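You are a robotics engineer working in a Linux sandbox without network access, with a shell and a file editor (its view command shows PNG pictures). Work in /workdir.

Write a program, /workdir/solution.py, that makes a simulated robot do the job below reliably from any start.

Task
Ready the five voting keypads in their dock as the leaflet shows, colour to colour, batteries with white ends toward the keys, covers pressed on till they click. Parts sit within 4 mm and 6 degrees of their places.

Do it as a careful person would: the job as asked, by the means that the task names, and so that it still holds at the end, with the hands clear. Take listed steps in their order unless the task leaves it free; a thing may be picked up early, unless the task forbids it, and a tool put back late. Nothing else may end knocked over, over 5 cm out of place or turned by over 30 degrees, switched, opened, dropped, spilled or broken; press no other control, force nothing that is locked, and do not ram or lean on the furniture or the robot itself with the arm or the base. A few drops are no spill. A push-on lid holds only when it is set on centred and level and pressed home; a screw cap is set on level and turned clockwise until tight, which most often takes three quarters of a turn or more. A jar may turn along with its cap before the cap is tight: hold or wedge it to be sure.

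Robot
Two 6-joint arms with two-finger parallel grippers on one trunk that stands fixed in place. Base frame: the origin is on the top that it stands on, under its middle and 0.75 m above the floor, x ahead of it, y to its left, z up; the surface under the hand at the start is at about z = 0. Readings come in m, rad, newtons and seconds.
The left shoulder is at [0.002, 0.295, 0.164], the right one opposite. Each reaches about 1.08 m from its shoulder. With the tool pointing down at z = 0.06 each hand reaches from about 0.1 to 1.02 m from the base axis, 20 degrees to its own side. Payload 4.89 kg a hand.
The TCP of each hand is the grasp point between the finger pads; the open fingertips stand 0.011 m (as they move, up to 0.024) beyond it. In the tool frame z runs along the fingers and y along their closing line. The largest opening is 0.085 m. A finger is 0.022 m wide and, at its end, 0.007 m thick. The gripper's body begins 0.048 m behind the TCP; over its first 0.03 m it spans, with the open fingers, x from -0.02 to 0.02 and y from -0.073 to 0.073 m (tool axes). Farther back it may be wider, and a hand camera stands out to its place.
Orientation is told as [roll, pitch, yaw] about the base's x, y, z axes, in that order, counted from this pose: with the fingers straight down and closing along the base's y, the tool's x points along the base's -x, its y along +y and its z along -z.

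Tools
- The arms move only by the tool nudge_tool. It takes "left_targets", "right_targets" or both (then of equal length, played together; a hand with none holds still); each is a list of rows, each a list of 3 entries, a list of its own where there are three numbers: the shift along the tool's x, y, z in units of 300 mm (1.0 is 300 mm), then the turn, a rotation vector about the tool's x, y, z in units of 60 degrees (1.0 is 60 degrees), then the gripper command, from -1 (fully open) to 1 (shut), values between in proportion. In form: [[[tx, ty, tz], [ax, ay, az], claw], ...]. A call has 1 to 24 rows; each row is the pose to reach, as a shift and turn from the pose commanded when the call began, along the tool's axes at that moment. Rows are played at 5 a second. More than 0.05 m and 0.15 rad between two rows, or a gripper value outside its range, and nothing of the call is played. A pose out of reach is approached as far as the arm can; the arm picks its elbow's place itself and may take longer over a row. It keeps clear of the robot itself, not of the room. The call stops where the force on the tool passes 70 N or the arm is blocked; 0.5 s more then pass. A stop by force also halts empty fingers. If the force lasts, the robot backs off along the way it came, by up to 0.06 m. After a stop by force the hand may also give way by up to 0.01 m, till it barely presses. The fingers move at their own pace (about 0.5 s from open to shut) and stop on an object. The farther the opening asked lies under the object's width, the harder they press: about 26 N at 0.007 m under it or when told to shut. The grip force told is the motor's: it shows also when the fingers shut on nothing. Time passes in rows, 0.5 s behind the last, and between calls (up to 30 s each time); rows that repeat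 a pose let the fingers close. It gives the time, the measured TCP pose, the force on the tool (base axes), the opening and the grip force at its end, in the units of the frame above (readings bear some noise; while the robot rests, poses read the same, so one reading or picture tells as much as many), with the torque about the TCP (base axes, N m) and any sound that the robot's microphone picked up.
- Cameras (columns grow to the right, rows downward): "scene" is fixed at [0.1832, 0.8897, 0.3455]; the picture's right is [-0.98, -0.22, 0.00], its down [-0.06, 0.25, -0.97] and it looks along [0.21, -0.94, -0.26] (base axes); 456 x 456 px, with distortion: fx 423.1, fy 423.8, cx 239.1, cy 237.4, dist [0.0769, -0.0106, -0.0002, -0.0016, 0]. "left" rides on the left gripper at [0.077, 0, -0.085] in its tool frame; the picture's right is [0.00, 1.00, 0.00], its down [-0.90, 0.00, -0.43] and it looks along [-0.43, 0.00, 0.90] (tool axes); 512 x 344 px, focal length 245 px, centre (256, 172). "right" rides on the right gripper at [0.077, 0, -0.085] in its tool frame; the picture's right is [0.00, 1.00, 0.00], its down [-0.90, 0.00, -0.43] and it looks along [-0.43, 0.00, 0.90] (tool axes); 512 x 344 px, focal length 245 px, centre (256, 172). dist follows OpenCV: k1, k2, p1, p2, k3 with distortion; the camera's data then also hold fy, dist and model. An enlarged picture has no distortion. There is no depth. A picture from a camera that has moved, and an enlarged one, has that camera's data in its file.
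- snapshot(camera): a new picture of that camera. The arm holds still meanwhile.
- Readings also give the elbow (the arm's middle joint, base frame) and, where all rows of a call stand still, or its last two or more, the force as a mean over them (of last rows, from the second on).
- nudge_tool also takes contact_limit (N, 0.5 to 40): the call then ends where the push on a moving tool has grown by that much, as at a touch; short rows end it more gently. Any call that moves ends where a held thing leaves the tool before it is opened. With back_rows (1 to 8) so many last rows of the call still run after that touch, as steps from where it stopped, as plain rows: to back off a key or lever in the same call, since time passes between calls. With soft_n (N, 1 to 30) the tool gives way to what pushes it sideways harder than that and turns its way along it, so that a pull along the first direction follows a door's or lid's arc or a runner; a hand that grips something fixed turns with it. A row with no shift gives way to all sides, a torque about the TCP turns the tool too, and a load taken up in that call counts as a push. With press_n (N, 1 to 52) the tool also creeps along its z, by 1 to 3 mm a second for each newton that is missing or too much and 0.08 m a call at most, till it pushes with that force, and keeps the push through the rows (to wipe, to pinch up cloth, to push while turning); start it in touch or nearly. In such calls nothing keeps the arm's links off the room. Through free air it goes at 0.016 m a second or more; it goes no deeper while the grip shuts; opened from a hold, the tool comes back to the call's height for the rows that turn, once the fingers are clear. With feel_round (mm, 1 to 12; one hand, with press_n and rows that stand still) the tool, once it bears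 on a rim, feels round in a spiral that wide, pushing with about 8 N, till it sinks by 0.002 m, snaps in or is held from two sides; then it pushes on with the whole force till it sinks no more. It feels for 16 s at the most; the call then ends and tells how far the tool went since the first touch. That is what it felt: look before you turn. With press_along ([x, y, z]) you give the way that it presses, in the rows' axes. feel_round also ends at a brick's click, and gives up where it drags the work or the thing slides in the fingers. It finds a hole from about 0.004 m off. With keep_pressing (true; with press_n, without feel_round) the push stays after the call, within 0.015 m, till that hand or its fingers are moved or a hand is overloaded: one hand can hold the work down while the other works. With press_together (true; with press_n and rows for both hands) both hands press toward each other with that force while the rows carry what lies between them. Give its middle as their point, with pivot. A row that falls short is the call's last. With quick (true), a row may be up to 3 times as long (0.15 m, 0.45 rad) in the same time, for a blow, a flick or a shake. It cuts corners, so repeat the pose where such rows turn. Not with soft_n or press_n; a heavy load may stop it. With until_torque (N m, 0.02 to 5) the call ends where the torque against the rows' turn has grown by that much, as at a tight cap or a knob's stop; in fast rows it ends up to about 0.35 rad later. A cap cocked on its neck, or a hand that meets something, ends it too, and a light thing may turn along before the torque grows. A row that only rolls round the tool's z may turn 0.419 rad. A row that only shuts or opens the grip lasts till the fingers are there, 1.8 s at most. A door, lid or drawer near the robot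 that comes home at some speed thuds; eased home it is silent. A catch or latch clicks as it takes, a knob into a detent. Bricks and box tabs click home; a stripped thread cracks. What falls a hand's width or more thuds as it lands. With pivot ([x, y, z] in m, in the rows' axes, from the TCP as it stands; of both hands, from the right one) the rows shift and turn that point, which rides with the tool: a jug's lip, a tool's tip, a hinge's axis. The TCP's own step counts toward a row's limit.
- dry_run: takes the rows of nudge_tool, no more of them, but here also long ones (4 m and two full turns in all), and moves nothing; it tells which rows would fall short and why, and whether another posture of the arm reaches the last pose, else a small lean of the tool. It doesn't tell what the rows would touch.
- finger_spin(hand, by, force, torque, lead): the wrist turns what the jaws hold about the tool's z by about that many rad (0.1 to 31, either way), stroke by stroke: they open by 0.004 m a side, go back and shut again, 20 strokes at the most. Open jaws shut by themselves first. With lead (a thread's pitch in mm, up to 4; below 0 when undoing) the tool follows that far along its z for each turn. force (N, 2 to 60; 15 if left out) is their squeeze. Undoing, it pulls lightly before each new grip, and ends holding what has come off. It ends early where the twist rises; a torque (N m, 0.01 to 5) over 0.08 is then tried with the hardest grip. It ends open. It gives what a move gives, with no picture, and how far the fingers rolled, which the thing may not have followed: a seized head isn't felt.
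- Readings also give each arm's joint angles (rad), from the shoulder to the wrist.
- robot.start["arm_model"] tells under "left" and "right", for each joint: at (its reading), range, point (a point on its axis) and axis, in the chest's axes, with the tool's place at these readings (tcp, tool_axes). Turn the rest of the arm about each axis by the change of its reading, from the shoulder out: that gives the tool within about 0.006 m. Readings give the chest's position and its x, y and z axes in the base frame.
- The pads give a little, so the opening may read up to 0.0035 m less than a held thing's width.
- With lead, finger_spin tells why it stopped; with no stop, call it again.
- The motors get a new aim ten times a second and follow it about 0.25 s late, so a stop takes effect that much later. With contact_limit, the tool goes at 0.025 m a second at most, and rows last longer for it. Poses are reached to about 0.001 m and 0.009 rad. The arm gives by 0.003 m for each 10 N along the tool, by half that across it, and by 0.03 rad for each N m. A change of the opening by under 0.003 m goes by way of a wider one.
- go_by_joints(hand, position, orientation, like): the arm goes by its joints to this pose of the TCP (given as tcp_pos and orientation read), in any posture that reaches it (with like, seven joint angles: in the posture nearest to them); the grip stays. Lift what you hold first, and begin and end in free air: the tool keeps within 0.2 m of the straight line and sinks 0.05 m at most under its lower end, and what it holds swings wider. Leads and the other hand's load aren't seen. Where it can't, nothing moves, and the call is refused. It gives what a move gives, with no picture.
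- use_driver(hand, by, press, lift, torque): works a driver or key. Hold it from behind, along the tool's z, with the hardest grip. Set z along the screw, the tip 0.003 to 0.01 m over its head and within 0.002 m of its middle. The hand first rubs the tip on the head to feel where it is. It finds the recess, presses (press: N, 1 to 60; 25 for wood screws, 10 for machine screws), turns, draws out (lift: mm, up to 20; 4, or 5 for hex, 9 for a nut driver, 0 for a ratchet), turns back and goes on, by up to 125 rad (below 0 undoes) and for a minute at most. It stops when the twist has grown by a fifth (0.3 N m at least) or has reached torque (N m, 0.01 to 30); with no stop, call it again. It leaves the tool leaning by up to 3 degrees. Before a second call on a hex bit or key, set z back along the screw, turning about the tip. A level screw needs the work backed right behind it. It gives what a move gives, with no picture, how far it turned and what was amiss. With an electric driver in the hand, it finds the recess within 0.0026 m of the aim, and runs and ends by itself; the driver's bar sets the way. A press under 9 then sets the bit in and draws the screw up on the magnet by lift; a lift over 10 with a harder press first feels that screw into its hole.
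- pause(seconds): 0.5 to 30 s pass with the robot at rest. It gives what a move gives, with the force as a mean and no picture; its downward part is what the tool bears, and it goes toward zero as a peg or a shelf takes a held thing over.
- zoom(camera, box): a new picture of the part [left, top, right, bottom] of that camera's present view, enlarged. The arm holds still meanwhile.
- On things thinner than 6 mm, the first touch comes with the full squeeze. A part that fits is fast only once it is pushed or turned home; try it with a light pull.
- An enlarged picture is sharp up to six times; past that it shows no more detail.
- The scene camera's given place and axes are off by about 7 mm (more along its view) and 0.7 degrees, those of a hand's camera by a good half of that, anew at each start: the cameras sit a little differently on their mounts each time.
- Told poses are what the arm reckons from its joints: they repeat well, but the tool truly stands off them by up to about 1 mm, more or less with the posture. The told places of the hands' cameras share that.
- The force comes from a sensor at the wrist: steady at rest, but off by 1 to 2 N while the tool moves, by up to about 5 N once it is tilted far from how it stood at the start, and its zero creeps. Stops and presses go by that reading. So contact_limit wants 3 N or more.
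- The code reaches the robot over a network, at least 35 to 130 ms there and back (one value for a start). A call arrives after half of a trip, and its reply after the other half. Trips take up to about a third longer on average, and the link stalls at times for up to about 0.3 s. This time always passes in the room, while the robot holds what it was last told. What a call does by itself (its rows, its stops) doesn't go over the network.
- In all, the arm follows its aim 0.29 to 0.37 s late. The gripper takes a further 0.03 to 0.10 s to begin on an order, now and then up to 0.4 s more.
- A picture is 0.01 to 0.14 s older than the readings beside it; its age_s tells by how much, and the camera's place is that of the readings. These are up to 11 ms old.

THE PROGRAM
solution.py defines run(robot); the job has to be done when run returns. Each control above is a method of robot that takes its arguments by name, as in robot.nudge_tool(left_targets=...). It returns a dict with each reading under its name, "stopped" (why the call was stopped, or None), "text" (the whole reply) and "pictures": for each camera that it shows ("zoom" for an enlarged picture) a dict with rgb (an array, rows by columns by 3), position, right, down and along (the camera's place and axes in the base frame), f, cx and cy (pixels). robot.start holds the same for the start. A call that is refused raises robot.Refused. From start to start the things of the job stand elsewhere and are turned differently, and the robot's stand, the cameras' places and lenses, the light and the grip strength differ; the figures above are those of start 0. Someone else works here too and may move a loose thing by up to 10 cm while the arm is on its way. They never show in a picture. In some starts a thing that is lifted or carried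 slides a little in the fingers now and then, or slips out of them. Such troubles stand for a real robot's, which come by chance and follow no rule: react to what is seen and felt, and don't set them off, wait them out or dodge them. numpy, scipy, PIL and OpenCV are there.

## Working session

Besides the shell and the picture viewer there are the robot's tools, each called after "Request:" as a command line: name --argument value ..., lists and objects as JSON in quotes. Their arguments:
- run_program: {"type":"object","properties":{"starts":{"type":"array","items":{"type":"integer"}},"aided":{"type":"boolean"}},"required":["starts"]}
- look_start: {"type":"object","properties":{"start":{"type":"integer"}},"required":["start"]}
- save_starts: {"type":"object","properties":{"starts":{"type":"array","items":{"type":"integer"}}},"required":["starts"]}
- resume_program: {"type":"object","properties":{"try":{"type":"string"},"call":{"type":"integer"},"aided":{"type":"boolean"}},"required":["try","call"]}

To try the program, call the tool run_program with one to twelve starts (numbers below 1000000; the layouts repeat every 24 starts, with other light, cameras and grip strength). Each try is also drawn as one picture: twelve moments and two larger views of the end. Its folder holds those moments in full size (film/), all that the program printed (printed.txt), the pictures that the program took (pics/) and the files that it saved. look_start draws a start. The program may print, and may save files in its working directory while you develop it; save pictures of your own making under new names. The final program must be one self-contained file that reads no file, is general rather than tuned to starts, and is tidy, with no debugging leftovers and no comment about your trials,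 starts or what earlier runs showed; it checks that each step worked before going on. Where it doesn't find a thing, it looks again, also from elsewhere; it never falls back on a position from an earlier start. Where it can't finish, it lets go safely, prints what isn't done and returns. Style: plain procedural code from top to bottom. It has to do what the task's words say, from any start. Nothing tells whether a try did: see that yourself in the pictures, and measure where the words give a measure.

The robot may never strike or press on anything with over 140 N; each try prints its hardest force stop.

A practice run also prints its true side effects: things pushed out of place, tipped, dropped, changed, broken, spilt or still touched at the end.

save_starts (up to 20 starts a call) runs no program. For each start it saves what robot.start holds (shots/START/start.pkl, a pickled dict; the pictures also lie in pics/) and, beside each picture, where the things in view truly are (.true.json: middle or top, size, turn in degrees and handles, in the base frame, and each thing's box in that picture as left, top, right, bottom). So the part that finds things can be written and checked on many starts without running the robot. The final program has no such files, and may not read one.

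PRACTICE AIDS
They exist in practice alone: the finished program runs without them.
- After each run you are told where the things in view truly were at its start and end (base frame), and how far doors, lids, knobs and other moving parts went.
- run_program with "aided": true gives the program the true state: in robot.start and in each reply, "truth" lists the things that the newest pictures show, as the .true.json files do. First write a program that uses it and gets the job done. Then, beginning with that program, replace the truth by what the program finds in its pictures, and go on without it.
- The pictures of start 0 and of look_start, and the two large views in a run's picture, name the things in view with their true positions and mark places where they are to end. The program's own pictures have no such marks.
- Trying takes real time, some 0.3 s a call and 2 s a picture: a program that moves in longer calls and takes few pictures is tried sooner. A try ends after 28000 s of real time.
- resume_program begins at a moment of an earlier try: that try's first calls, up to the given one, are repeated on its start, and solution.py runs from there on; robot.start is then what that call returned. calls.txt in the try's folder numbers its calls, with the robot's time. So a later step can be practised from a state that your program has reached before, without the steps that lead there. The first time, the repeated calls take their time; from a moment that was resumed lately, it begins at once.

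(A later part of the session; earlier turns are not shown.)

Request:
run_program --starts '[229,230,231,232,233,234,235,236,237,238,239,240]'

```text
start 229: the program ran to its end; ended at 827 s after 524 calls; force stops 0; side effects: none; picture: runs/041_start229/film.png
truly, at the start (base frame, m): keypad dock middle [0.35, 0.075, 0.009], turned -89.0 degrees; voting keypad middle [0.561, 0.337, 0.021], turned -95.0 degrees; voting keypad middle [0.223, 0.412, 0.02], turned 80.0 degrees; voting keypad middle [0.522, 0.15, 0.013], turned -105.0 degrees; voting keypad middle [0.159, 0.205, 0.013], turned 61.0 degrees; voting keypad middle [0.361, 0.351, 0.021], turned -142.0 degrees; battery middle [0.579, -0.008, 0.007], turned -172.0 degrees; battery middle [0.381, -0.215, 0.015], turned 103.0 degrees; battery middle [0.22, -0.293, 0.013], turned -170.0 degrees; battery middle [0.584, -0.166, 0.015], turned 77.0 degrees; battery cover middle [0.57, -0.297, 0.013], turned 96.0 degrees; battery middle [0.538, -0.09, 0.007], turned -106.0 degrees; battery middle [0.2, -0.197, 0.007], turned 123.0 degrees; battery cover middle [0.408, -0.334, 0.013], turned -90.0 degrees; battery middle [0.487, -0.185, 0.015], turned 140.0 degrees; battery middle [0.5, -0.389, 0.012], turned -105.0 degrees
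truly, at the end (base frame, m): keypad dock middle [0.35, 0.075, 0.009], turned -89.0 degrees; voting keypad middle [0.355, 0.223, 0.021], turned 1.0 degrees; voting keypad middle [0.356, 0.149, 0.021], turned 1.0 degrees; voting keypad middle [0.358, 0.075, 0.021], turned 1.0 degrees; voting keypad middle [0.359, 0.001, 0.021], turned 1.0 degrees; voting keypad middle [0.36, -0.073, 0.021], turned 1.0 degrees; battery middle [0.326, -0.064, 0.02], turned 1.0 degrees; battery cover middle [0.321, 0.222, 0.029], turned 1.0 degrees; battery cover middle [0.322, 0.149, 0.029], turned -179.0 degrees; battery middle [0.322, 0.158, 0.02], turned 2.0 degrees; battery cover middle [0.324, 0.075, 0.029], turned -179.0 degrees; battery middle [0.324, 0.065, 0.02], turned 0.0 degrees; battery cover middle [0.325, 0.0, 0.029], turned 1.0 degrees; battery middle [0.322, 0.139, 0.02], turned 1.0 degrees; battery cover middle [0.326, -0.073, 0.029], turned -179.0 degrees; keypad board middle [0.408, 0.365, 0.004], turned -90.0 degrees
Setback: the yellow cover slipped out.
Setback: the left arm was held up.
All five keypads are ready in their dock.

start 230: the program ran to its end; ended at 774 s after 504 calls; force stops 0; side effects: none; picture: runs/041_start230/film.png
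truly, at the start (base frame, m): keypad dock middle [0.275, 0.085, 0.009], turned 149.0 degrees; voting keypad middle [0.476, 0.369, 0.021], turned -92.0 degrees; voting keypad middle [0.224, 0.42, 0.021], turned 58.0 degrees; voting keypad middle [0.548, 0.367, 0.021], turned -92.0 degrees; voting keypad middle [0.332, 0.373, 0.021], turned -92.0 degrees; voting keypad middle [0.404, 0.371, 0.021], turned -92.0 degrees; battery middle [0.397, -0.253, 0.015], turned -169.0 degrees; battery middle [0.224, -0.084, 0.007], turned 44.0 degrees; battery cover middle [0.231, -0.346, 0.013], turned -170.0 degrees; battery middle [0.561, 0.158, 0.007], turned -75.0 degrees; battery middle [0.654, -0.334, 0.007], turned 25.0 degrees; battery cover middle [0.485, -0.334, 0.013], turned 97.0 degrees; battery middle [0.223, -0.206, 0.013], turned 12.0 degrees; battery middle [0.169, -0.272, 0.007], turned 130.0 degrees; battery cover middle [0.374, -0.482, 0.005], turned -105.0 degrees; battery middle [0.462, -0.43, 0.007], turned -175.0 degrees
truly, at the end (base frame, m): keypad dock middle [0.275, 0.085, 0.009], turned 149.0 degrees; voting keypad middle [0.399, 0.002, 0.021], turned -121.0 degrees; voting keypad middle [0.335, 0.041, 0.021], turned -121.0 degrees; voting keypad middle [0.272, 0.079, 0.021], turned -121.0 degrees; voting keypad middle [0.208, 0.116, 0.021], turned -121.0 degrees; voting keypad middle [0.145, 0.155, 0.021], turned -121.0 degrees; battery cover middle [0.416, 0.032, 0.029], turned 59.0 degrees; battery middle [0.361, 0.065, 0.02], turned -121.0 degrees; battery cover middle [0.352, 0.07, 0.029], turned -121.0 degrees; battery middle [0.281, 0.113, 0.02], turned -121.0 degrees; battery cover middle [0.289, 0.108, 0.029], turned 60.0 degrees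; battery middle [0.297, 0.104, 0.02], turned -121.0 degrees; battery cover middle [0.226, 0.146, 0.029], turned -121.0 degrees; battery cover middle [0.162, 0.184, 0.029], turned 59.0 degrees; keypad board middle [0.404, 0.371, 0.004], turned -92.0 degrees; battery board middle [0.408, -0.26, 0.006], turned -90.0 degrees
Setback: the battery slipped out.
All five keypads are ready in their dock.

start 231: the program ran to its end; ended at 965 s after 600 calls; force stops 0; side effects: none; picture: runs/041_start231/film.png
truly, at the start (base frame, m): keypad dock middle [0.34, -0.03, 0.009], turned -90.0 degrees; voting keypad middle [0.541, 0.244, 0.021], turned -74.0 degrees; voting keypad middle [0.146, 0.256, 0.013], turned 74.0 degrees; voting keypad middle [0.516, -0.047, 0.013], turned 160.0 degrees; voting keypad middle [0.334, 0.272, 0.021], turned -91.0 degrees; voting keypad middle [0.406, 0.271, 0.021], turned -91.0 degrees; battery middle [0.234, -0.315, 0.015], turned -161.0 degrees; battery middle [0.294, -0.423, 0.015], turned -92.0 degrees; battery cover middle [0.498, -0.19, 0.005], turned -149.0 degrees; battery middle [0.172, -0.22, 0.007], turned -74.0 degrees; battery middle [0.517, -0.34, 0.015], turned 101.0 degrees; battery cover middle [0.529, -0.412, 0.013], turned -179.0 degrees; battery middle [0.543, -0.59, 0.007], turned -84.0 degrees; battery middle [0.169, -0.032, 0.007], turned -34.0 degrees; battery cover middle [0.645, -0.438, 0.005], turned 0.0 degrees; battery middle [0.545, -0.523, 0.007], turned 17.0 degrees
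truly, at the end (base frame, m): keypad dock middle [0.34, -0.03, 0.009], turned -90.0 degrees; voting keypad middle [0.347, 0.118, 0.021], turned 0.0 degrees; voting keypad middle [0.347, 0.044, 0.021], turned 0.0 degrees; voting keypad middle [0.348, -0.03, 0.021], turned 0.0 degrees; voting keypad middle [0.348, -0.104, 0.021], turned 0.0 degrees; voting keypad middle [0.347, -0.178, 0.021], turned 0.0 degrees; battery middle [0.314, -0.114, 0.02], turned -1.0 degrees; battery cover middle [0.313, 0.118, 0.029], turned 180.0 degrees; battery middle [0.313, -0.187, 0.02], turned 0.0 degrees; battery cover middle [0.313, 0.044, 0.029], turned -180.0 degrees; battery middle [0.314, -0.095, 0.02], turned 0.0 degrees; battery cover middle [0.314, -0.03, 0.029], turned 0.0 degrees; battery cover middle [0.314, -0.104, 0.029], turned -180.0 degrees; battery middle [0.313, 0.127, 0.02], turned 0.0 degrees; battery cover middle [0.313, -0.178, 0.029], turned 0.0 degrees; battery board middle [0.408, -0.36, 0.006], turned -90.0 degrees
All five keypads are ready in their dock.

start 232: the program ran to its end; ended at 826 s after 502 calls; force stops 0; side effects: none; picture: runs/041_start232/film.png
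truly, at the start (base frame, m): keypad dock middle [0.34, 0.07, 0.009], turned -90.0 degrees; voting keypad middle [0.489, 0.361, 0.021], turned -91.0 degrees; voting keypad middle [0.561, 0.36, 0.021], turned -91.0 degrees; voting keypad middle [0.345, 0.364, 0.021], turned -91.0 degrees; voting keypad middle [0.52, 0.105, 0.013], turned 124.0 degrees; battery middle [0.401, -0.175, 0.015], turned 177.0 degrees; battery middle [0.616, -0.317, 0.007], turned -81.0 degrees; battery middle [0.398, -0.396, 0.011], turned 79.0 degrees; battery middle [0.443, -0.147, 0.015], turned 157.0 degrees; battery cover middle [0.661, -0.235, 0.005], turned 68.0 degrees; battery middle [0.535, -0.064, 0.007], turned -74.0 degrees; battery middle [0.459, -0.462, 0.007], turned -157.0 degrees; battery cover middle [0.208, -0.26, 0.011], turned 152.0 degrees; battery middle [0.544, -0.178, 0.015], turned 16.0 degrees; battery middle [0.345, -0.338, 0.015], turned 86.0 degrees; battery cover middle [0.237, -0.369, 0.011], turned 87.0 degrees
truly, at the end (base frame, m): keypad dock middle [0.34, 0.07, 0.009], turned -90.0 degrees; voting keypad middle [0.348, 0.217, 0.021], turned 0.0 degrees; voting keypad middle [0.347, 0.145, 0.021], turned 0.0 degrees; voting keypad middle [0.348, 0.071, 0.021], turned 0.0 degrees; voting keypad middle [0.348, -0.005, 0.021], turned 0.0 degrees; voting keypad middle [0.347, -0.077, 0.021], turned 0.0 degrees; battery middle [0.314, 0.08, 0.02], turned 1.0 degrees; battery cover middle [0.314, 0.217, 0.029], turned 0.0 degrees; battery middle [0.314, 0.208, 0.02], turned 1.0 degrees; battery middle [0.314, 0.005, 0.02], turned 0.0 degrees; battery cover middle [0.313, 0.145, 0.029], turned 0.0 degrees; battery middle [0.314, 0.227, 0.02], turned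 0.0 degrees; battery cover middle [0.314, 0.071, 0.029], turned 0.0 degrees; battery middle [0.313, 0.154, 0.02], turned 0.0 degrees; battery cover middle [0.314, -0.005, 0.029], turned 0.0 degrees; battery middle [0.313, -0.087, 0.02], turned 1.0 degrees
Setback: the blue keypad slipped out.
Setback: the left arm was held up.
Setback: the battery slipped out.
Setback: the battery slipped out.
All five keypads are ready in their dock.

start 233: the program ran to its end; ended at 757 s after 470 calls; force stops 0; side effects: none; picture: runs/041_start233/film.png
truly, at the start (base frame, m): keypad dock middle [0.34, -0.03, 0.009], turned -90.0 degrees; voting keypad middle [0.472, 0.272, 0.021], turned -89.0 degrees; voting keypad middle [0.182, 0.238, 0.018], turned -4.0 degrees; voting keypad middle [0.591, 0.241, 0.02], turned -4.0 degrees; voting keypad middle [0.328, 0.269, 0.021], turned -89.0 degrees; voting keypad middle [0.53, 0.113, 0.013], turned -171.0 degrees; battery middle [0.488, -0.006, 0.007], turned 68.0 degrees; battery cover middle [0.264, -0.317, 0.013], turned 88.0 degrees; battery middle [0.326, -0.527, 0.007], turned -178.0 degrees; battery middle [0.155, 0.013, 0.007], turned 133.0 degrees; battery cover middle [0.63, -0.517, 0.005], turned -166.0 degrees; battery middle [0.628, -0.318, 0.007], turned -114.0 degrees; battery middle [0.188, -0.176, 0.007], turned 124.0 degrees; battery cover middle [0.408, -0.434, 0.013], turned -90.0 degrees; battery middle [0.452, -0.285, 0.015], turned -10.0 degrees; battery middle [0.512, -0.14, 0.007], turned -21.0 degrees
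truly, at the end (base frame, m): keypad dock middle [0.34, -0.03, 0.009], turned -90.0 degrees; voting keypad middle [0.347, 0.118, 0.021], turned 0.0 degrees; voting keypad middle [0.348, 0.044, 0.021], turned 0.0 degrees; voting keypad middle [0.348, -0.03, 0.021], turned 0.0 degrees; voting keypad middle [0.347, -0.105, 0.021], turned 0.0 degrees; voting keypad middle [0.347, -0.178, 0.021], turned 0.0 degrees; battery middle [0.314, 0.053, 0.02], turned 1.0 degrees; battery cover middle [0.313, 0.118, 0.029], turned 0.0 degrees; battery middle [0.313, -0.095, 0.02], turned 0.0 degrees; battery cover middle [0.314, 0.044, 0.029], turned -180.0 degrees; battery cover middle [0.314, -0.03, 0.029], turned -180.0 degrees; battery middle [0.314, 0.034, 0.02], turned 0.0 degrees; battery middle [0.314, -0.02, 0.02], turned 1.0 degrees; battery cover middle [0.313, -0.105, 0.029], turned 0.0 degrees; battery middle [0.313, -0.114, 0.02], turned 0.0 degrees; battery cover middle [0.313, -0.178, 0.029], turned 0.0 degrees
All five keypads are ready in their dock.

start 234: the program ran to its end; ended at 772 s after 527 calls; force stops 0; side effects: none; picture: runs/041_start234/film.png
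truly, at the start (base frame, m): keypad dock middle [0.34, 0.067, 0.009], turned -91.0 degrees; voting keypad middle [0.489, 0.372, 0.021], turned -89.0 degrees; voting keypad middle [0.225, 0.308, 0.02], turned -9.0 degrees; voting keypad middle [0.518, 0.109, 0.013], turned -39.0 degrees; voting keypad middle [0.346, 0.368, 0.021], turned -89.0 degrees; voting keypad middle [0.12, 0.195, 0.013], turned -18.0 degrees; battery middle [0.473, -0.276, 0.016], turned 75.0 degrees; battery cover middle [0.336, -0.334, 0.013], turned -90.0 degrees; battery middle [0.36, -0.194, 0.015], turned -24.0 degrees; battery middle [0.435, -0.432, 0.007], turned 85.0 degrees; battery cover middle [0.537, -0.336, 0.013], turned -98.0 degrees; battery middle [0.343, -0.24, 0.017], turned -61.0 degrees; battery middle [0.5, -0.233, 0.015], turned 57.0 degrees; battery cover middle [0.275, -0.183, 0.013], turned -180.0 degrees; battery middle [0.299, -0.458, 0.007], turned 74.0 degrees; battery middle [0.499, -0.069, 0.007], turned -145.0 degrees
truly, at the end (base frame, m): keypad dock middle [0.34, 0.067, 0.009], turned -91.0 degrees; voting keypad middle [0.35, 0.216, 0.021], turned -1.0 degrees; voting keypad middle [0.349, 0.142, 0.021], turned -1.0 degrees; voting keypad middle [0.348, 0.067, 0.021], turned -1.0 degrees; voting keypad middle [0.346, -0.007, 0.021], turned -1.0 degrees; voting keypad middle [0.345, -0.081, 0.021], turned -1.0 degrees; battery middle [0.315, 0.133, 0.02], turned -1.0 degrees; battery cover middle [0.316, 0.216, 0.029], turned 179.0 degrees; battery middle [0.316, 0.207, 0.02], turned -1.0 degrees; battery cover middle [0.315, 0.143, 0.029], turned 179.0 degrees; battery middle [0.314, 0.058, 0.02], turned -1.0 degrees; battery cover middle [0.314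, 0.067, 0.029], turned 179.0 degrees; battery middle [0.315, 0.152, 0.02], turned -1.0 degrees; battery cover middle [0.312, -0.006, 0.029], turned 179.0 degrees; battery middle [0.312, 0.003, 0.02], turned -1.0 degrees; battery cover middle [0.311, -0.08, 0.029], turned -1.0 degrees
Setback: the battery slipped out.
Setback: the battery is not where it was.
All five keypads are ready in their dock.

start 235: the program ran to its end; ended at 718 s after 462 calls; force stops 0; side effects: none; picture: runs/041_start235/film.png
truly, at the start (base frame, m): keypad dock middle [0.316, 0.113, 0.009], turned -90.0 degrees; voting keypad middle [0.48, 0.415, 0.021], turned -90.0 degrees; voting keypad middle [0.297, 0.429, 0.021], turned -138.0 degrees; voting keypad middle [0.552, 0.415, 0.021], turned -90.0 degrees; voting keypad middle [0.487, 0.225, 0.013], turned -107.0 degrees; voting keypad middle [0.408, 0.415, 0.021], turned -90.0 degrees; battery middle [0.234, -0.312, 0.015], turned -16.0 degrees; battery middle [0.412, -0.297, 0.015], turned -156.0 degrees; battery cover middle [0.336, -0.284, 0.013], turned -90.0 degrees; battery middle [0.148, -0.058, 0.007], turned -69.0 degrees; battery middle [0.493, -0.103, 0.015], turned 8.0 degrees; battery cover middle [0.659, -0.401, 0.005], turned 30.0 degrees; battery middle [0.477, 0.053, 0.007], turned 21.0 degrees; battery middle [0.178, -0.114, 0.007], turned 54.0 degrees; battery cover middle [0.643, -0.259, 0.005], turned -110.0 degrees; battery middle [0.454, -0.434, 0.007], turned -170.0 degrees
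truly, at the end (base frame, m): keypad dock middle [0.316, 0.113, 0.009], turned -90.0 degrees; voting keypad middle [0.323, 0.261, 0.021], turned 0.0 degrees; voting keypad middle [0.323, 0.187, 0.021], turned 0.0 degrees; voting keypad middle [0.323, 0.113, 0.021], turned 0.0 degrees; voting keypad middle [0.323, 0.038, 0.021], turned 0.0 degrees; voting keypad middle [0.324, -0.035, 0.021], turned 0.0 degrees; battery cover middle [0.289, 0.261, 0.029], turned -180.0 degrees; battery middle [0.289, 0.104, 0.02], turned 0.0 degrees; battery cover middle [0.289, 0.187, 0.029], turned 0.0 degrees; battery middle [0.289, 0.123, 0.02], turned 0.0 degrees; battery cover middle [0.289, 0.113, 0.029], turned -180.0 degrees; battery cover middle [0.289, 0.038, 0.029], turned 0.0 degrees; battery cover middle [0.29, -0.035, 0.029], turned 0.0 degrees; keypad board middle [0.408, 0.415, 0.004], turned -90.0 degrees; battery board middle [0.408, -0.21, 0.006], turned -90.0 degrees; keypad leaflet middle [0.739, 0.13, 0.133], turned -93.0 degrees
All five keypads are ready in their dock.

start 236: the program ran to its end; ended at 747 s after 464 calls; force stops 0; side effects: none; picture: runs/041_start236/film.png
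truly, at the start (base frame, m): keypad dock middle [0.34, 0.07, 0.009], turned -90.0 degrees; voting keypad middle [0.515, 0.184, 0.013], turned -55.0 degrees; voting keypad middle [0.222, 0.431, 0.02], turned -162.0 degrees; voting keypad middle [0.489, 0.321, 0.021], turned 8.0 degrees; voting keypad middle [0.336, 0.365, 0.021], turned -90.0 degrees; voting keypad middle [0.152, 0.21, 0.013], turned 131.0 degrees; battery middle [0.31, -0.334, 0.015], turned 91.0 degrees; battery middle [0.362, -0.348, 0.015], turned -166.0 degrees; battery cover middle [0.145, -0.14, 0.005], turned 9.0 degrees; battery middle [0.564, -0.179, 0.015], turned -157.0 degrees; battery middle [0.432, -0.473, 0.007], turned 112.0 degrees; battery cover middle [0.508, -0.326, 0.013], turned -162.0 degrees; battery middle [0.476, -0.088, 0.007], turned 127.0 degrees; battery middle [0.499, -0.174, 0.015], turned 16.0 degrees; battery cover middle [0.649, -0.186, 0.005], turned 162.0 degrees; battery middle [0.656, -0.324, 0.007], turned 28.0 degrees
truly, at the end (base frame, m): keypad dock middle [0.34, 0.069, 0.009], turned -90.0 degrees; voting keypad middle [0.347, 0.218, 0.021], turned 0.0 degrees; voting keypad middle [0.347, 0.143, 0.021], turned 0.0 degrees; voting keypad middle [0.347, 0.07, 0.021], turned 0.0 degrees; voting keypad middle [0.348, -0.005, 0.021], turned 0.0 degrees; voting keypad middle [0.349, -0.079, 0.021], turned 0.0 degrees; battery cover middle [0.313, 0.218, 0.029], turned 0.0 degrees; battery middle [0.314, -0.015, 0.02], turned 0.0 degrees; battery cover middle [0.313, 0.143, 0.029], turned -180.0 degrees; battery middle [0.313, 0.079, 0.02], turned 0.0 degrees; battery middle [0.315, -0.088, 0.02], turned 0.0 degrees; battery cover middle [0.313,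 0.069, 0.029], turned 0.0 degrees; battery middle [0.314, 0.004, 0.02], turned 1.0 degrees; battery cover middle [0.314, -0.006, 0.029], turned 180.0 degrees; battery middle [0.313, 0.153, 0.02], turned 0.0 degrees; battery cover middle [0.315, -0.079, 0.029], turned 0.0 degrees
All five keypads are ready in their dock.

start 237: the program ran to its end; ended at 755 s after 486 calls; force stops 0; side effects: none; picture: runs/041_start237/film.png
truly, at the start (base frame, m): keypad dock middle [0.306, 0.056, 0.009], turned -179.0 degrees; voting keypad middle [0.479, 0.264, 0.021], turned -93.0 degrees; voting keypad middle [0.22, 0.314, 0.021], turned -4.0 degrees; voting keypad middle [0.553, 0.205, 0.021], turned 79.0 degrees; voting keypad middle [0.335, 0.271, 0.021], turned -93.0 degrees; voting keypad middle [0.407, 0.267, 0.021], turned -93.0 degrees; battery middle [0.366, -0.142, 0.007], turned -164.0 degrees; battery middle [0.401, -0.178, 0.007], turned 177.0 degrees; battery cover middle [0.269, -0.362, 0.013], turned 101.0 degrees; battery middle [0.193, -0.147, 0.007], turned 147.0 degrees; battery middle [0.507, -0.078, 0.007], turned 37.0 degrees; battery cover middle [0.65, -0.276, 0.005], turned 69.0 degrees; battery middle [0.596, -0.417, 0.007], turned 97.0 degrees; battery middle [0.528, -0.178, 0.007], turned 154.0 degrees; battery cover middle [0.085, -0.271, 0.005], turned 42.0 degrees; battery middle [0.286, -0.274, 0.015], turned -151.0 degrees
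truly, at the end (base frame, m): keypad dock middle [0.306, 0.056, 0.009], turned -179.0 degrees; voting keypad middle [0.454, 0.05, 0.021], turned -89.0 degrees; voting keypad middle [0.38, 0.05, 0.021], turned -89.0 degrees; voting keypad middle [0.306, 0.049, 0.021], turned -89.0 degrees; voting keypad middle [0.232, 0.048, 0.021], turned -89.0 degrees; voting keypad middle [0.158, 0.047, 0.021], turned -90.0 degrees; battery middle [0.444, 0.084, 0.02], turned -89.0 degrees; battery middle [0.389, 0.084, 0.02], turned -89.0 degrees; battery cover middle [0.454, 0.084, 0.029], turned -89.0 degrees; battery middle [0.241, 0.082, 0.02], turned -88.0 degrees; battery middle [0.315, 0.083, 0.02], turned -90.0 degrees; battery cover middle [0.38, 0.084, 0.029], turned -90.0 degrees; battery middle [0.463, 0.084, 0.02], turned -89.0 degrees; battery cover middle [0.306, 0.083, 0.029], turned -89.0 degrees; battery cover middle [0.232, 0.082, 0.029], turned -89.0 degrees; battery cover middle [0.158, 0.081, 0.029], turned 90.0 degrees
All five keypads are ready in their dock.

start 238: the program ran to its end; ended at 740 s after 469 calls; force stops 0; side effects: none; picture: runs/041_start238/film.png
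truly, at the start (base frame, m): keypad dock middle [0.319, 0.116, 0.009], turned -91.0 degrees; voting keypad middle [0.52, 0.276, 0.013], turned -171.0 degrees; voting keypad middle [0.219, 0.399, 0.02], turned 106.0 degrees; voting keypad middle [0.555, 0.388, 0.021], turned 14.0 degrees; voting keypad middle [0.334, 0.417, 0.021], turned -89.0 degrees; voting keypad middle [0.406, 0.418, 0.021], turned -89.0 degrees; battery middle [0.508, 0.126, 0.007], turned -58.0 degrees; battery middle [0.479, -0.2, 0.017], turned -71.0 degrees; battery cover middle [0.4, -0.119, 0.013], turned -160.0 degrees; battery middle [0.658, -0.142, 0.007], turned -17.0 degrees; battery middle [0.624, -0.207, 0.007], turned 72.0 degrees; battery cover middle [0.552, -0.284, 0.013], turned -90.0 degrees; battery middle [0.506, 0.065, 0.007], turned 5.0 degrees; battery middle [0.186, -0.108, 0.007], turned 41.0 degrees; battery cover middle [0.638, -0.36, 0.005], turned -77.0 degrees; battery middle [0.517, -0.018, 0.007], turned -175.0 degrees
truly, at the end (base frame, m): keypad dock middle [0.319, 0.116, 0.009], turned -91.0 degrees; voting keypad middle [0.329, 0.264, 0.021], turned -1.0 degrees; voting keypad middle [0.328, 0.19, 0.021], turned -1.0 degrees; voting keypad middle [0.327, 0.116, 0.021], turned -1.0 degrees; voting keypad middle [0.326, 0.042, 0.021], turned -1.0 degrees; voting keypad middle [0.325, -0.031, 0.021], turned -1.0 degrees; battery middle [0.294, 0.2, 0.02], turned 0.0 degrees; battery cover middle [0.295, 0.264, 0.029], turned 179.0 degrees; battery middle [0.291, -0.04, 0.02], turned -1.0 degrees; battery cover middle [0.294, 0.19, 0.029], turned 179.0 degrees; battery middle [0.293, 0.126, 0.02], turned -1.0 degrees; battery cover middle [0.293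, 0.116, 0.029], turned 179.0 degrees; battery cover middle [0.292, 0.042, 0.029], turned 179.0 degrees; battery middle [0.291, -0.021, 0.02], turned -1.0 degrees; battery cover middle [0.291, -0.031, 0.029], turned 179.0 degrees; battery board middle [0.408, -0.21, 0.006], turned -90.0 degrees
All five keypads are ready in their dock.

start 239: the program ran to its end; ended at 800 s after 494 calls; force stops 0; side effects: none; picture: runs/041_start239/film.png
truly, at the start (base frame, m): keypad dock middle [0.401, 0.057, 0.009], turned 178.0 degrees; voting keypad middle [0.188, 0.252, 0.013], turned 112.0 degrees; voting keypad middle [0.241, 0.425, 0.021], turned -74.0 degrees; voting keypad middle [0.508, 0.332, 0.021], turned -123.0 degrees; voting keypad middle [0.336, 0.365, 0.021], turned -90.0 degrees; voting keypad middle [0.408, 0.365, 0.021], turned -90.0 degrees; battery middle [0.37, -0.35, 0.015], turned 114.0 degrees; battery middle [0.165, -0.02, 0.007], turned -79.0 degrees; battery cover middle [0.635, -0.282, 0.005], turned 7.0 degrees; battery middle [0.477, -0.184, 0.015], turned -179.0 degrees; battery middle [0.596, -0.087, 0.007], turned -80.0 degrees; battery cover middle [0.446, -0.462, 0.005], turned -12.0 degrees; battery middle [0.279, -0.341, 0.015], turned 9.0 degrees; battery middle [0.187, -0.183, 0.007], turned 69.0 degrees; battery cover middle [0.585, -0.185, 0.013], turned 6.0 degrees; battery middle [0.231, -0.429, 0.007], turned -123.0 degrees
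truly, at the end (base frame, m): keypad dock middle [0.401, 0.057, 0.009], turned 178.0 degrees; voting keypad middle [0.549, 0.046, 0.021], turned -92.0 degrees; voting keypad middle [0.475, 0.048, 0.021], turned -91.0 degrees; voting keypad middle [0.401, 0.049, 0.021], turned -92.0 degrees; voting keypad middle [0.327, 0.051, 0.021], turned -92.0 degrees; voting keypad middle [0.253, 0.053, 0.021], turned -91.0 degrees; battery middle [0.467, 0.082, 0.02], turned -92.0 degrees; battery cover middle [0.55, 0.08, 0.029], turned -92.0 degrees; battery cover middle [0.476, 0.082, 0.029], turned 88.0 degrees; battery cover middle [0.402, 0.083, 0.029], turned -92.0 degrees; battery cover middle [0.328, 0.085, 0.029], turned 89.0 degrees; battery middle [0.486, 0.082, 0.02], turned -92.0 degrees; battery cover middle [0.254, 0.087, 0.029], turned -92.0 degrees; keypad leaflet middle [0.753, 0.049, 0.133], turned -89.0 degrees; keypad board middle [0.408, 0.365, 0.004], turned -90.0 degrees; battery board middle [0.408, -0.26, 0.006], turned -90.0 degrees
Setback: the orange keypad was not gripped.
Setback: the battery slipped out.
All five keypads are ready in their dock.

start 240: the program ran to its end; ended at 710 s after 425 calls; force stops 0; side effects: none; picture: runs/041_start240/film.png
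truly, at the start (base frame, m): keypad dock middle [0.445, 0.02, 0.009], turned 96.0 degrees; voting keypad middle [0.465, 0.318, 0.021], turned -89.0 degrees; voting keypad middle [0.252, 0.14, 0.013], turned -51.0 degrees; voting keypad middle [0.537, 0.32, 0.021], turned -89.0 degrees; voting keypad middle [0.321, 0.314, 0.021], turned -89.0 degrees; voting keypad middle [0.393, 0.316, 0.021], turned -89.0 degrees; battery middle [0.274, -0.115, 0.007], turned -72.0 degrees; battery middle [0.259, -0.4, 0.015], turned 177.0 degrees; battery cover middle [0.264, -0.325, 0.013], turned -161.0 degrees; battery middle [0.434, -0.364, 0.015], turned -87.0 degrees; battery middle [0.326, -0.377, 0.015], turned 100.0 degrees; battery cover middle [0.604, -0.509, 0.005], turned -54.0 degrees; battery middle [0.54, -0.232, 0.015], turned -90.0 degrees; battery middle [0.141, -0.013, 0.007], turned 129.0 degrees; battery cover middle [0.646, -0.388, 0.005], turned 10.0 degrees; battery middle [0.502, -0.309, 0.015], turned 61.0 degrees
truly, at the end (base frame, m): keypad dock middle [0.446, 0.02, 0.009], turned 96.0 degrees; voting keypad middle [0.455, -0.128, 0.021], turned -173.0 degrees; voting keypad middle [0.447, -0.054, 0.021], turned -174.0 degrees; voting keypad middle [0.439, 0.02, 0.021], turned -173.0 degrees; voting keypad middle [0.431, 0.093, 0.021], turned -174.0 degrees; voting keypad middle [0.422, 0.166, 0.021], turned -173.0 degrees; battery middle [0.49, -0.134, 0.02], turned -174.0 degrees; battery middle [0.488, -0.115, 0.02], turned -173.0 degrees; battery cover middle [0.489, -0.124, 0.029], turned 6.0 degrees; battery cover middle [0.481, -0.05, 0.029], turned 6.0 degrees; battery middle [0.466, 0.087, 0.02], turned -173.0 degrees; battery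 middle [0.463, 0.106, 0.02], turned -174.0 degrees; battery cover middle [0.456, 0.17, 0.029], turned 6.0 degrees; battery board middle [0.408, -0.31, 0.006], turned -90.0 degrees; keypad leaflet middle [0.742, 0.112, 0.133], turned -90.0 degrees
All five keypads are ready in their dock.
```

```bash
cd /workdir && python3 - <<'EOF'
from PIL import Image, ImageDraw
import glob
sheet = Image.new("RGB", (400*4, 400*3))
for i, s in enumerate(range(229, 241)):
    p = sorted(glob.glob(f"runs/041_start{s}/film/*.png"))[-1]
    im = Image.open(p).convert("RGB").crop((120, 0, 520, 400))
    ImageDraw.Draw(im).text((3, 3), str(s), fill=(255, 255, 0))
    sheet.paste(im, (400*(i%4), 400*(i//4)))
sheet.save("tmp/ends.png")
two = Image.new("RGB", (1280, 800))
for i, s in enumerate((232, 240)):
    two.paste(Image.open(f"runs/041_start{s}/film.png").convert("RGB").crop((0, 600, 1280, 1000)), (0, 400*i))
two.save("tmp/a.png")
EOF
for s in 232 240; do tail -1 runs/041_start$s/calls.txt; done
```

```text
502 826.5 s nudge_tool
425 710.4 s nudge_tool
```

View /workdir/tmp/ends.png

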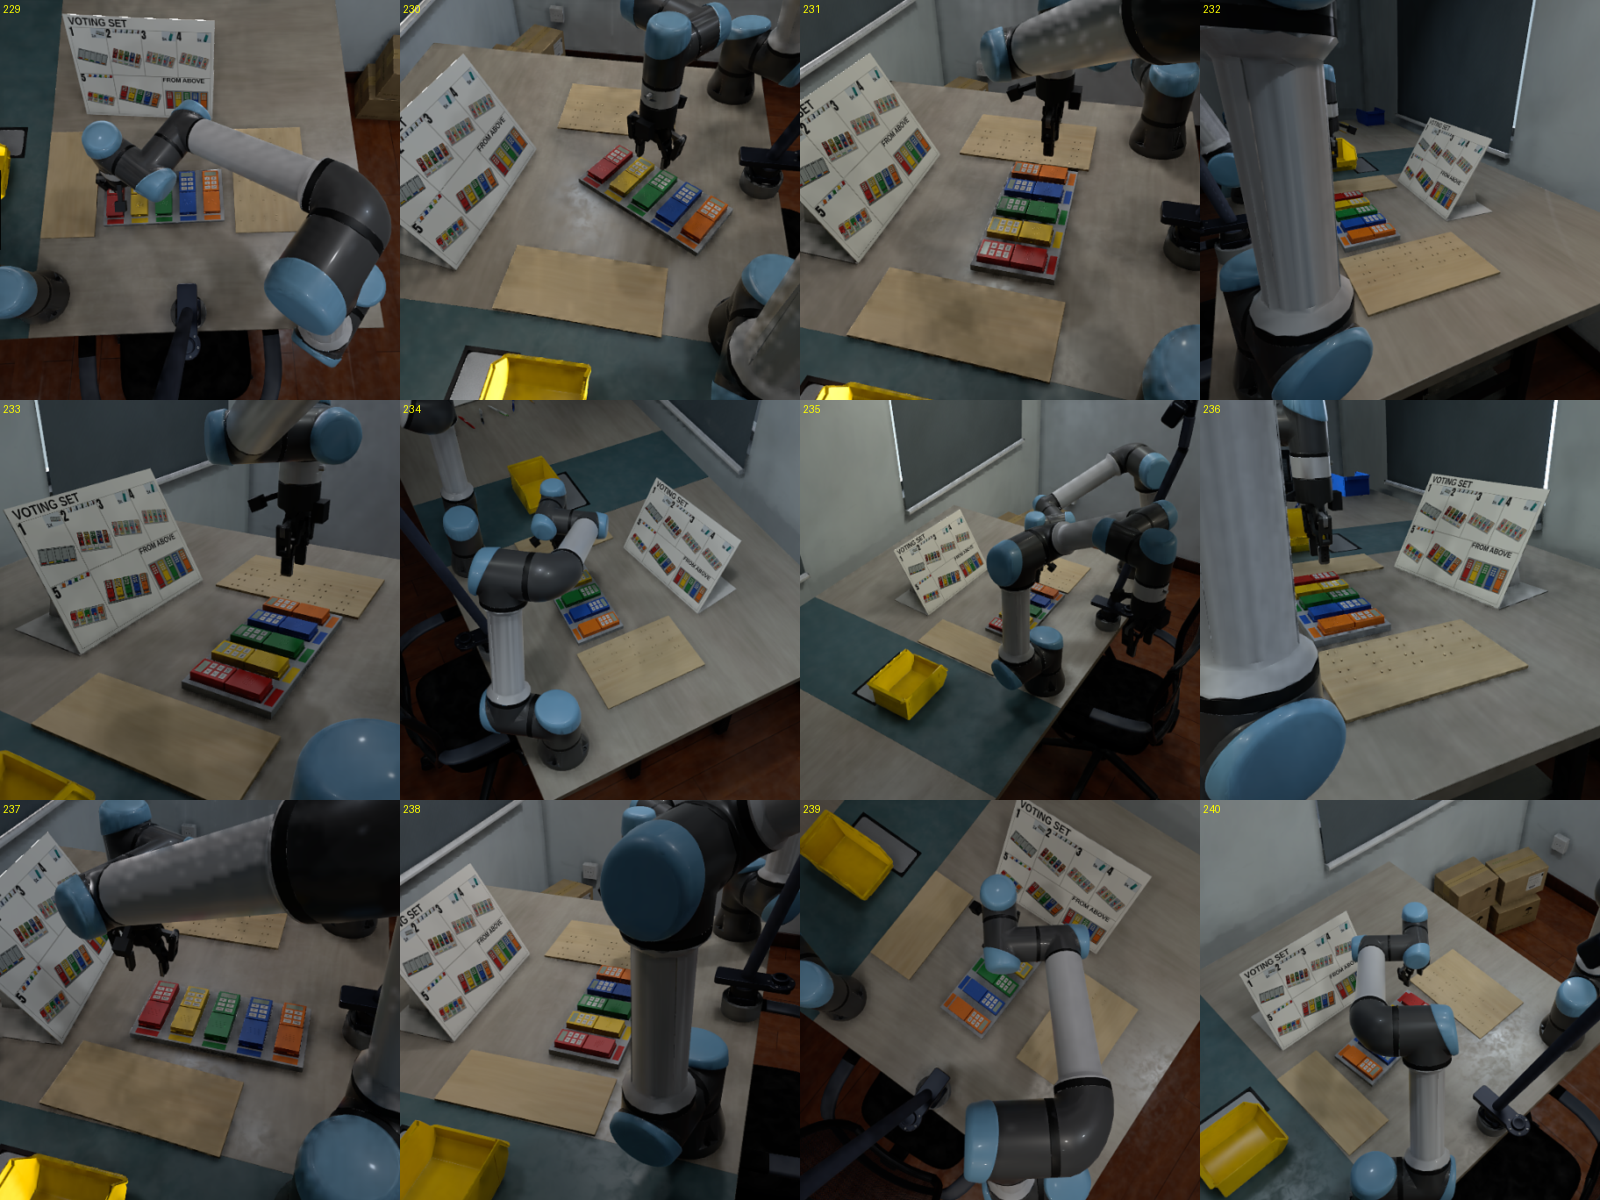

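View /workdir/tmp/a.png

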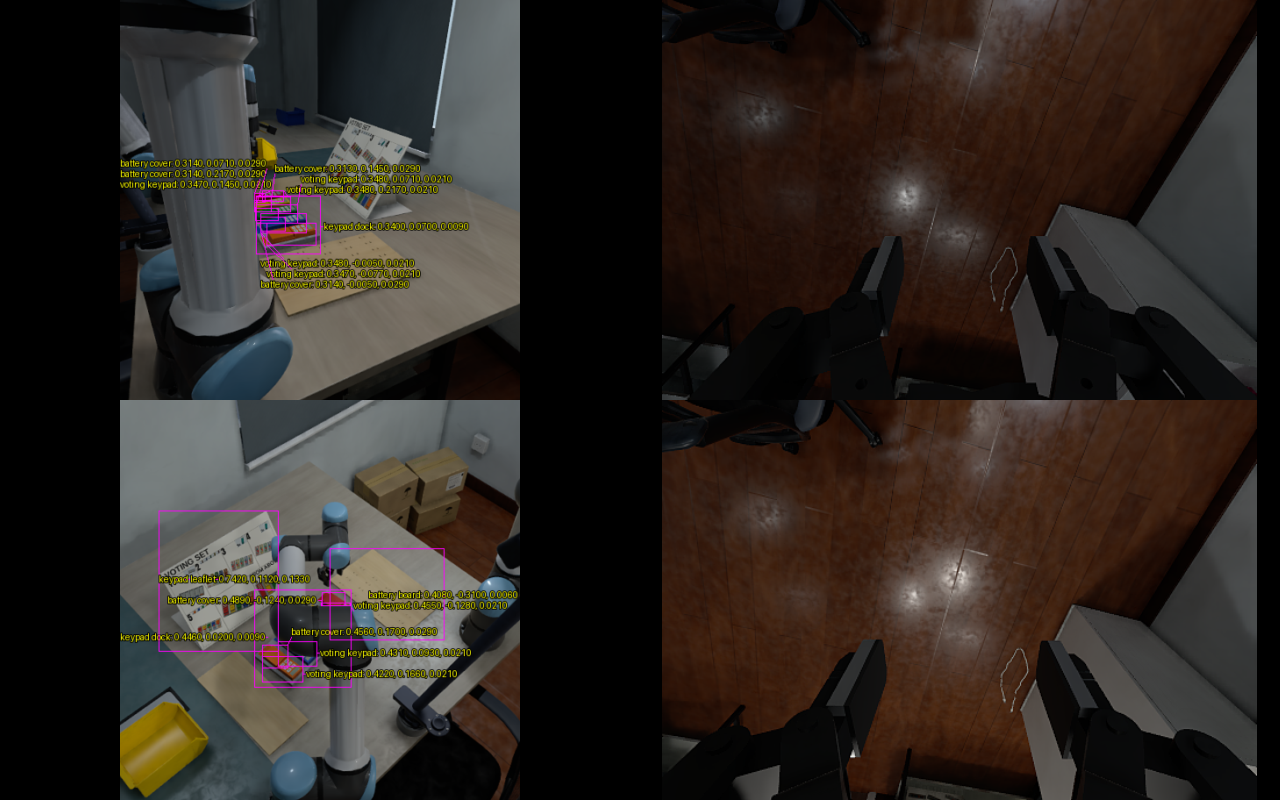

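```bash
cd /workdir && python3 - <<'EOF'
from PIL import Image, ImageDraw
import glob, os
pics = sorted(glob.glob("runs/041_start240/pics/*.png"), key=lambda p: int(os.path.basename(p).split("_")[0]))[-15:]
pics = pics[2::3] + sorted(glob.glob("runs/041_start240/film/*.png"))[-2:-1]
sheet = Image.new("RGB", (512*3, 400*2))
for i, p in enumerate(pics):
    im = Image.open(p).convert("RGB"); im.thumbnail((512, 400))
    ImageDraw.Draw(im).text((3, 3), os.path.basename(p), fill=(255, 255, 0))
    sheet.paste(im, (512*(i%3), 400*(i//3)))
sheet.save("tmp/a.png")
EOF
cmp solution.py runs/041_start240/solution.py && echo "solution.py is the tested file"; grep -nE "open\(|pickle|truth|\.save|imwrite|TODO|debug|print\(" solution.py
```

```text
solution.py is the tested file
1874:            print(f"Setback: {setback}.")
1881:    print("Not done: " + ", ".join(undone) + "." if undone else "All five keypads are ready in their dock.")
```

View /workdir/tmp/a.png

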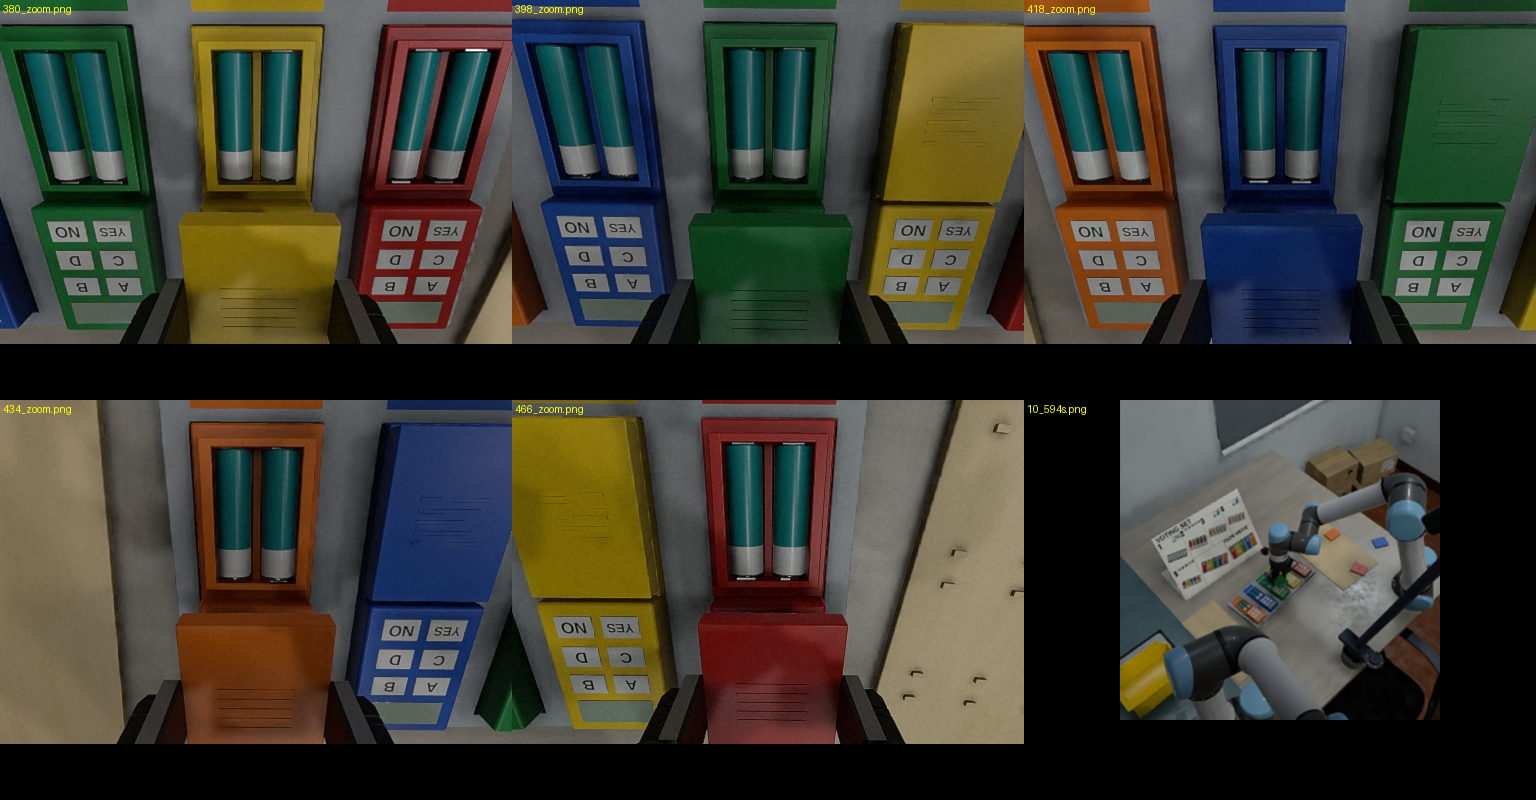

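```bash
cd /workdir && python3 - <<'EOF'
from PIL import Image, ImageDraw
import glob, os
runs = ["runs/040_start222"] + [f"runs/041_start{s}" for s in range(229, 240)]
W, H, N = 150, 250, 6
sheet = Image.new("RGB", (W*N*2 + 20, H*6))
for i, r in enumerate(runs):
    idx = {int(os.path.basename(p).split("_")[0]): p for p in glob.glob(r + "/pics/*_zoom.png")}
    pairs = [idx[n] for n in sorted(idx) if n - 1 in idx][-N:]
    for j, p in enumerate(pairs):
        im = Image.open(p).convert("RGB").crop((153, 0, 359, 344)).resize((W, H)).point(lambda v: min(255, int(v*1.5)))
        ImageDraw.Draw(im).text((3, 3), r[-3:] + " " + os.path.basename(p)[:3], fill=(255, 255, 255))
        sheet.paste(im, (W*(j + N*(i % 2)) + 20*(i % 2), H*(i//2)))
sheet.save("tmp/a.png")
EOF
```

```text
(no output)
```

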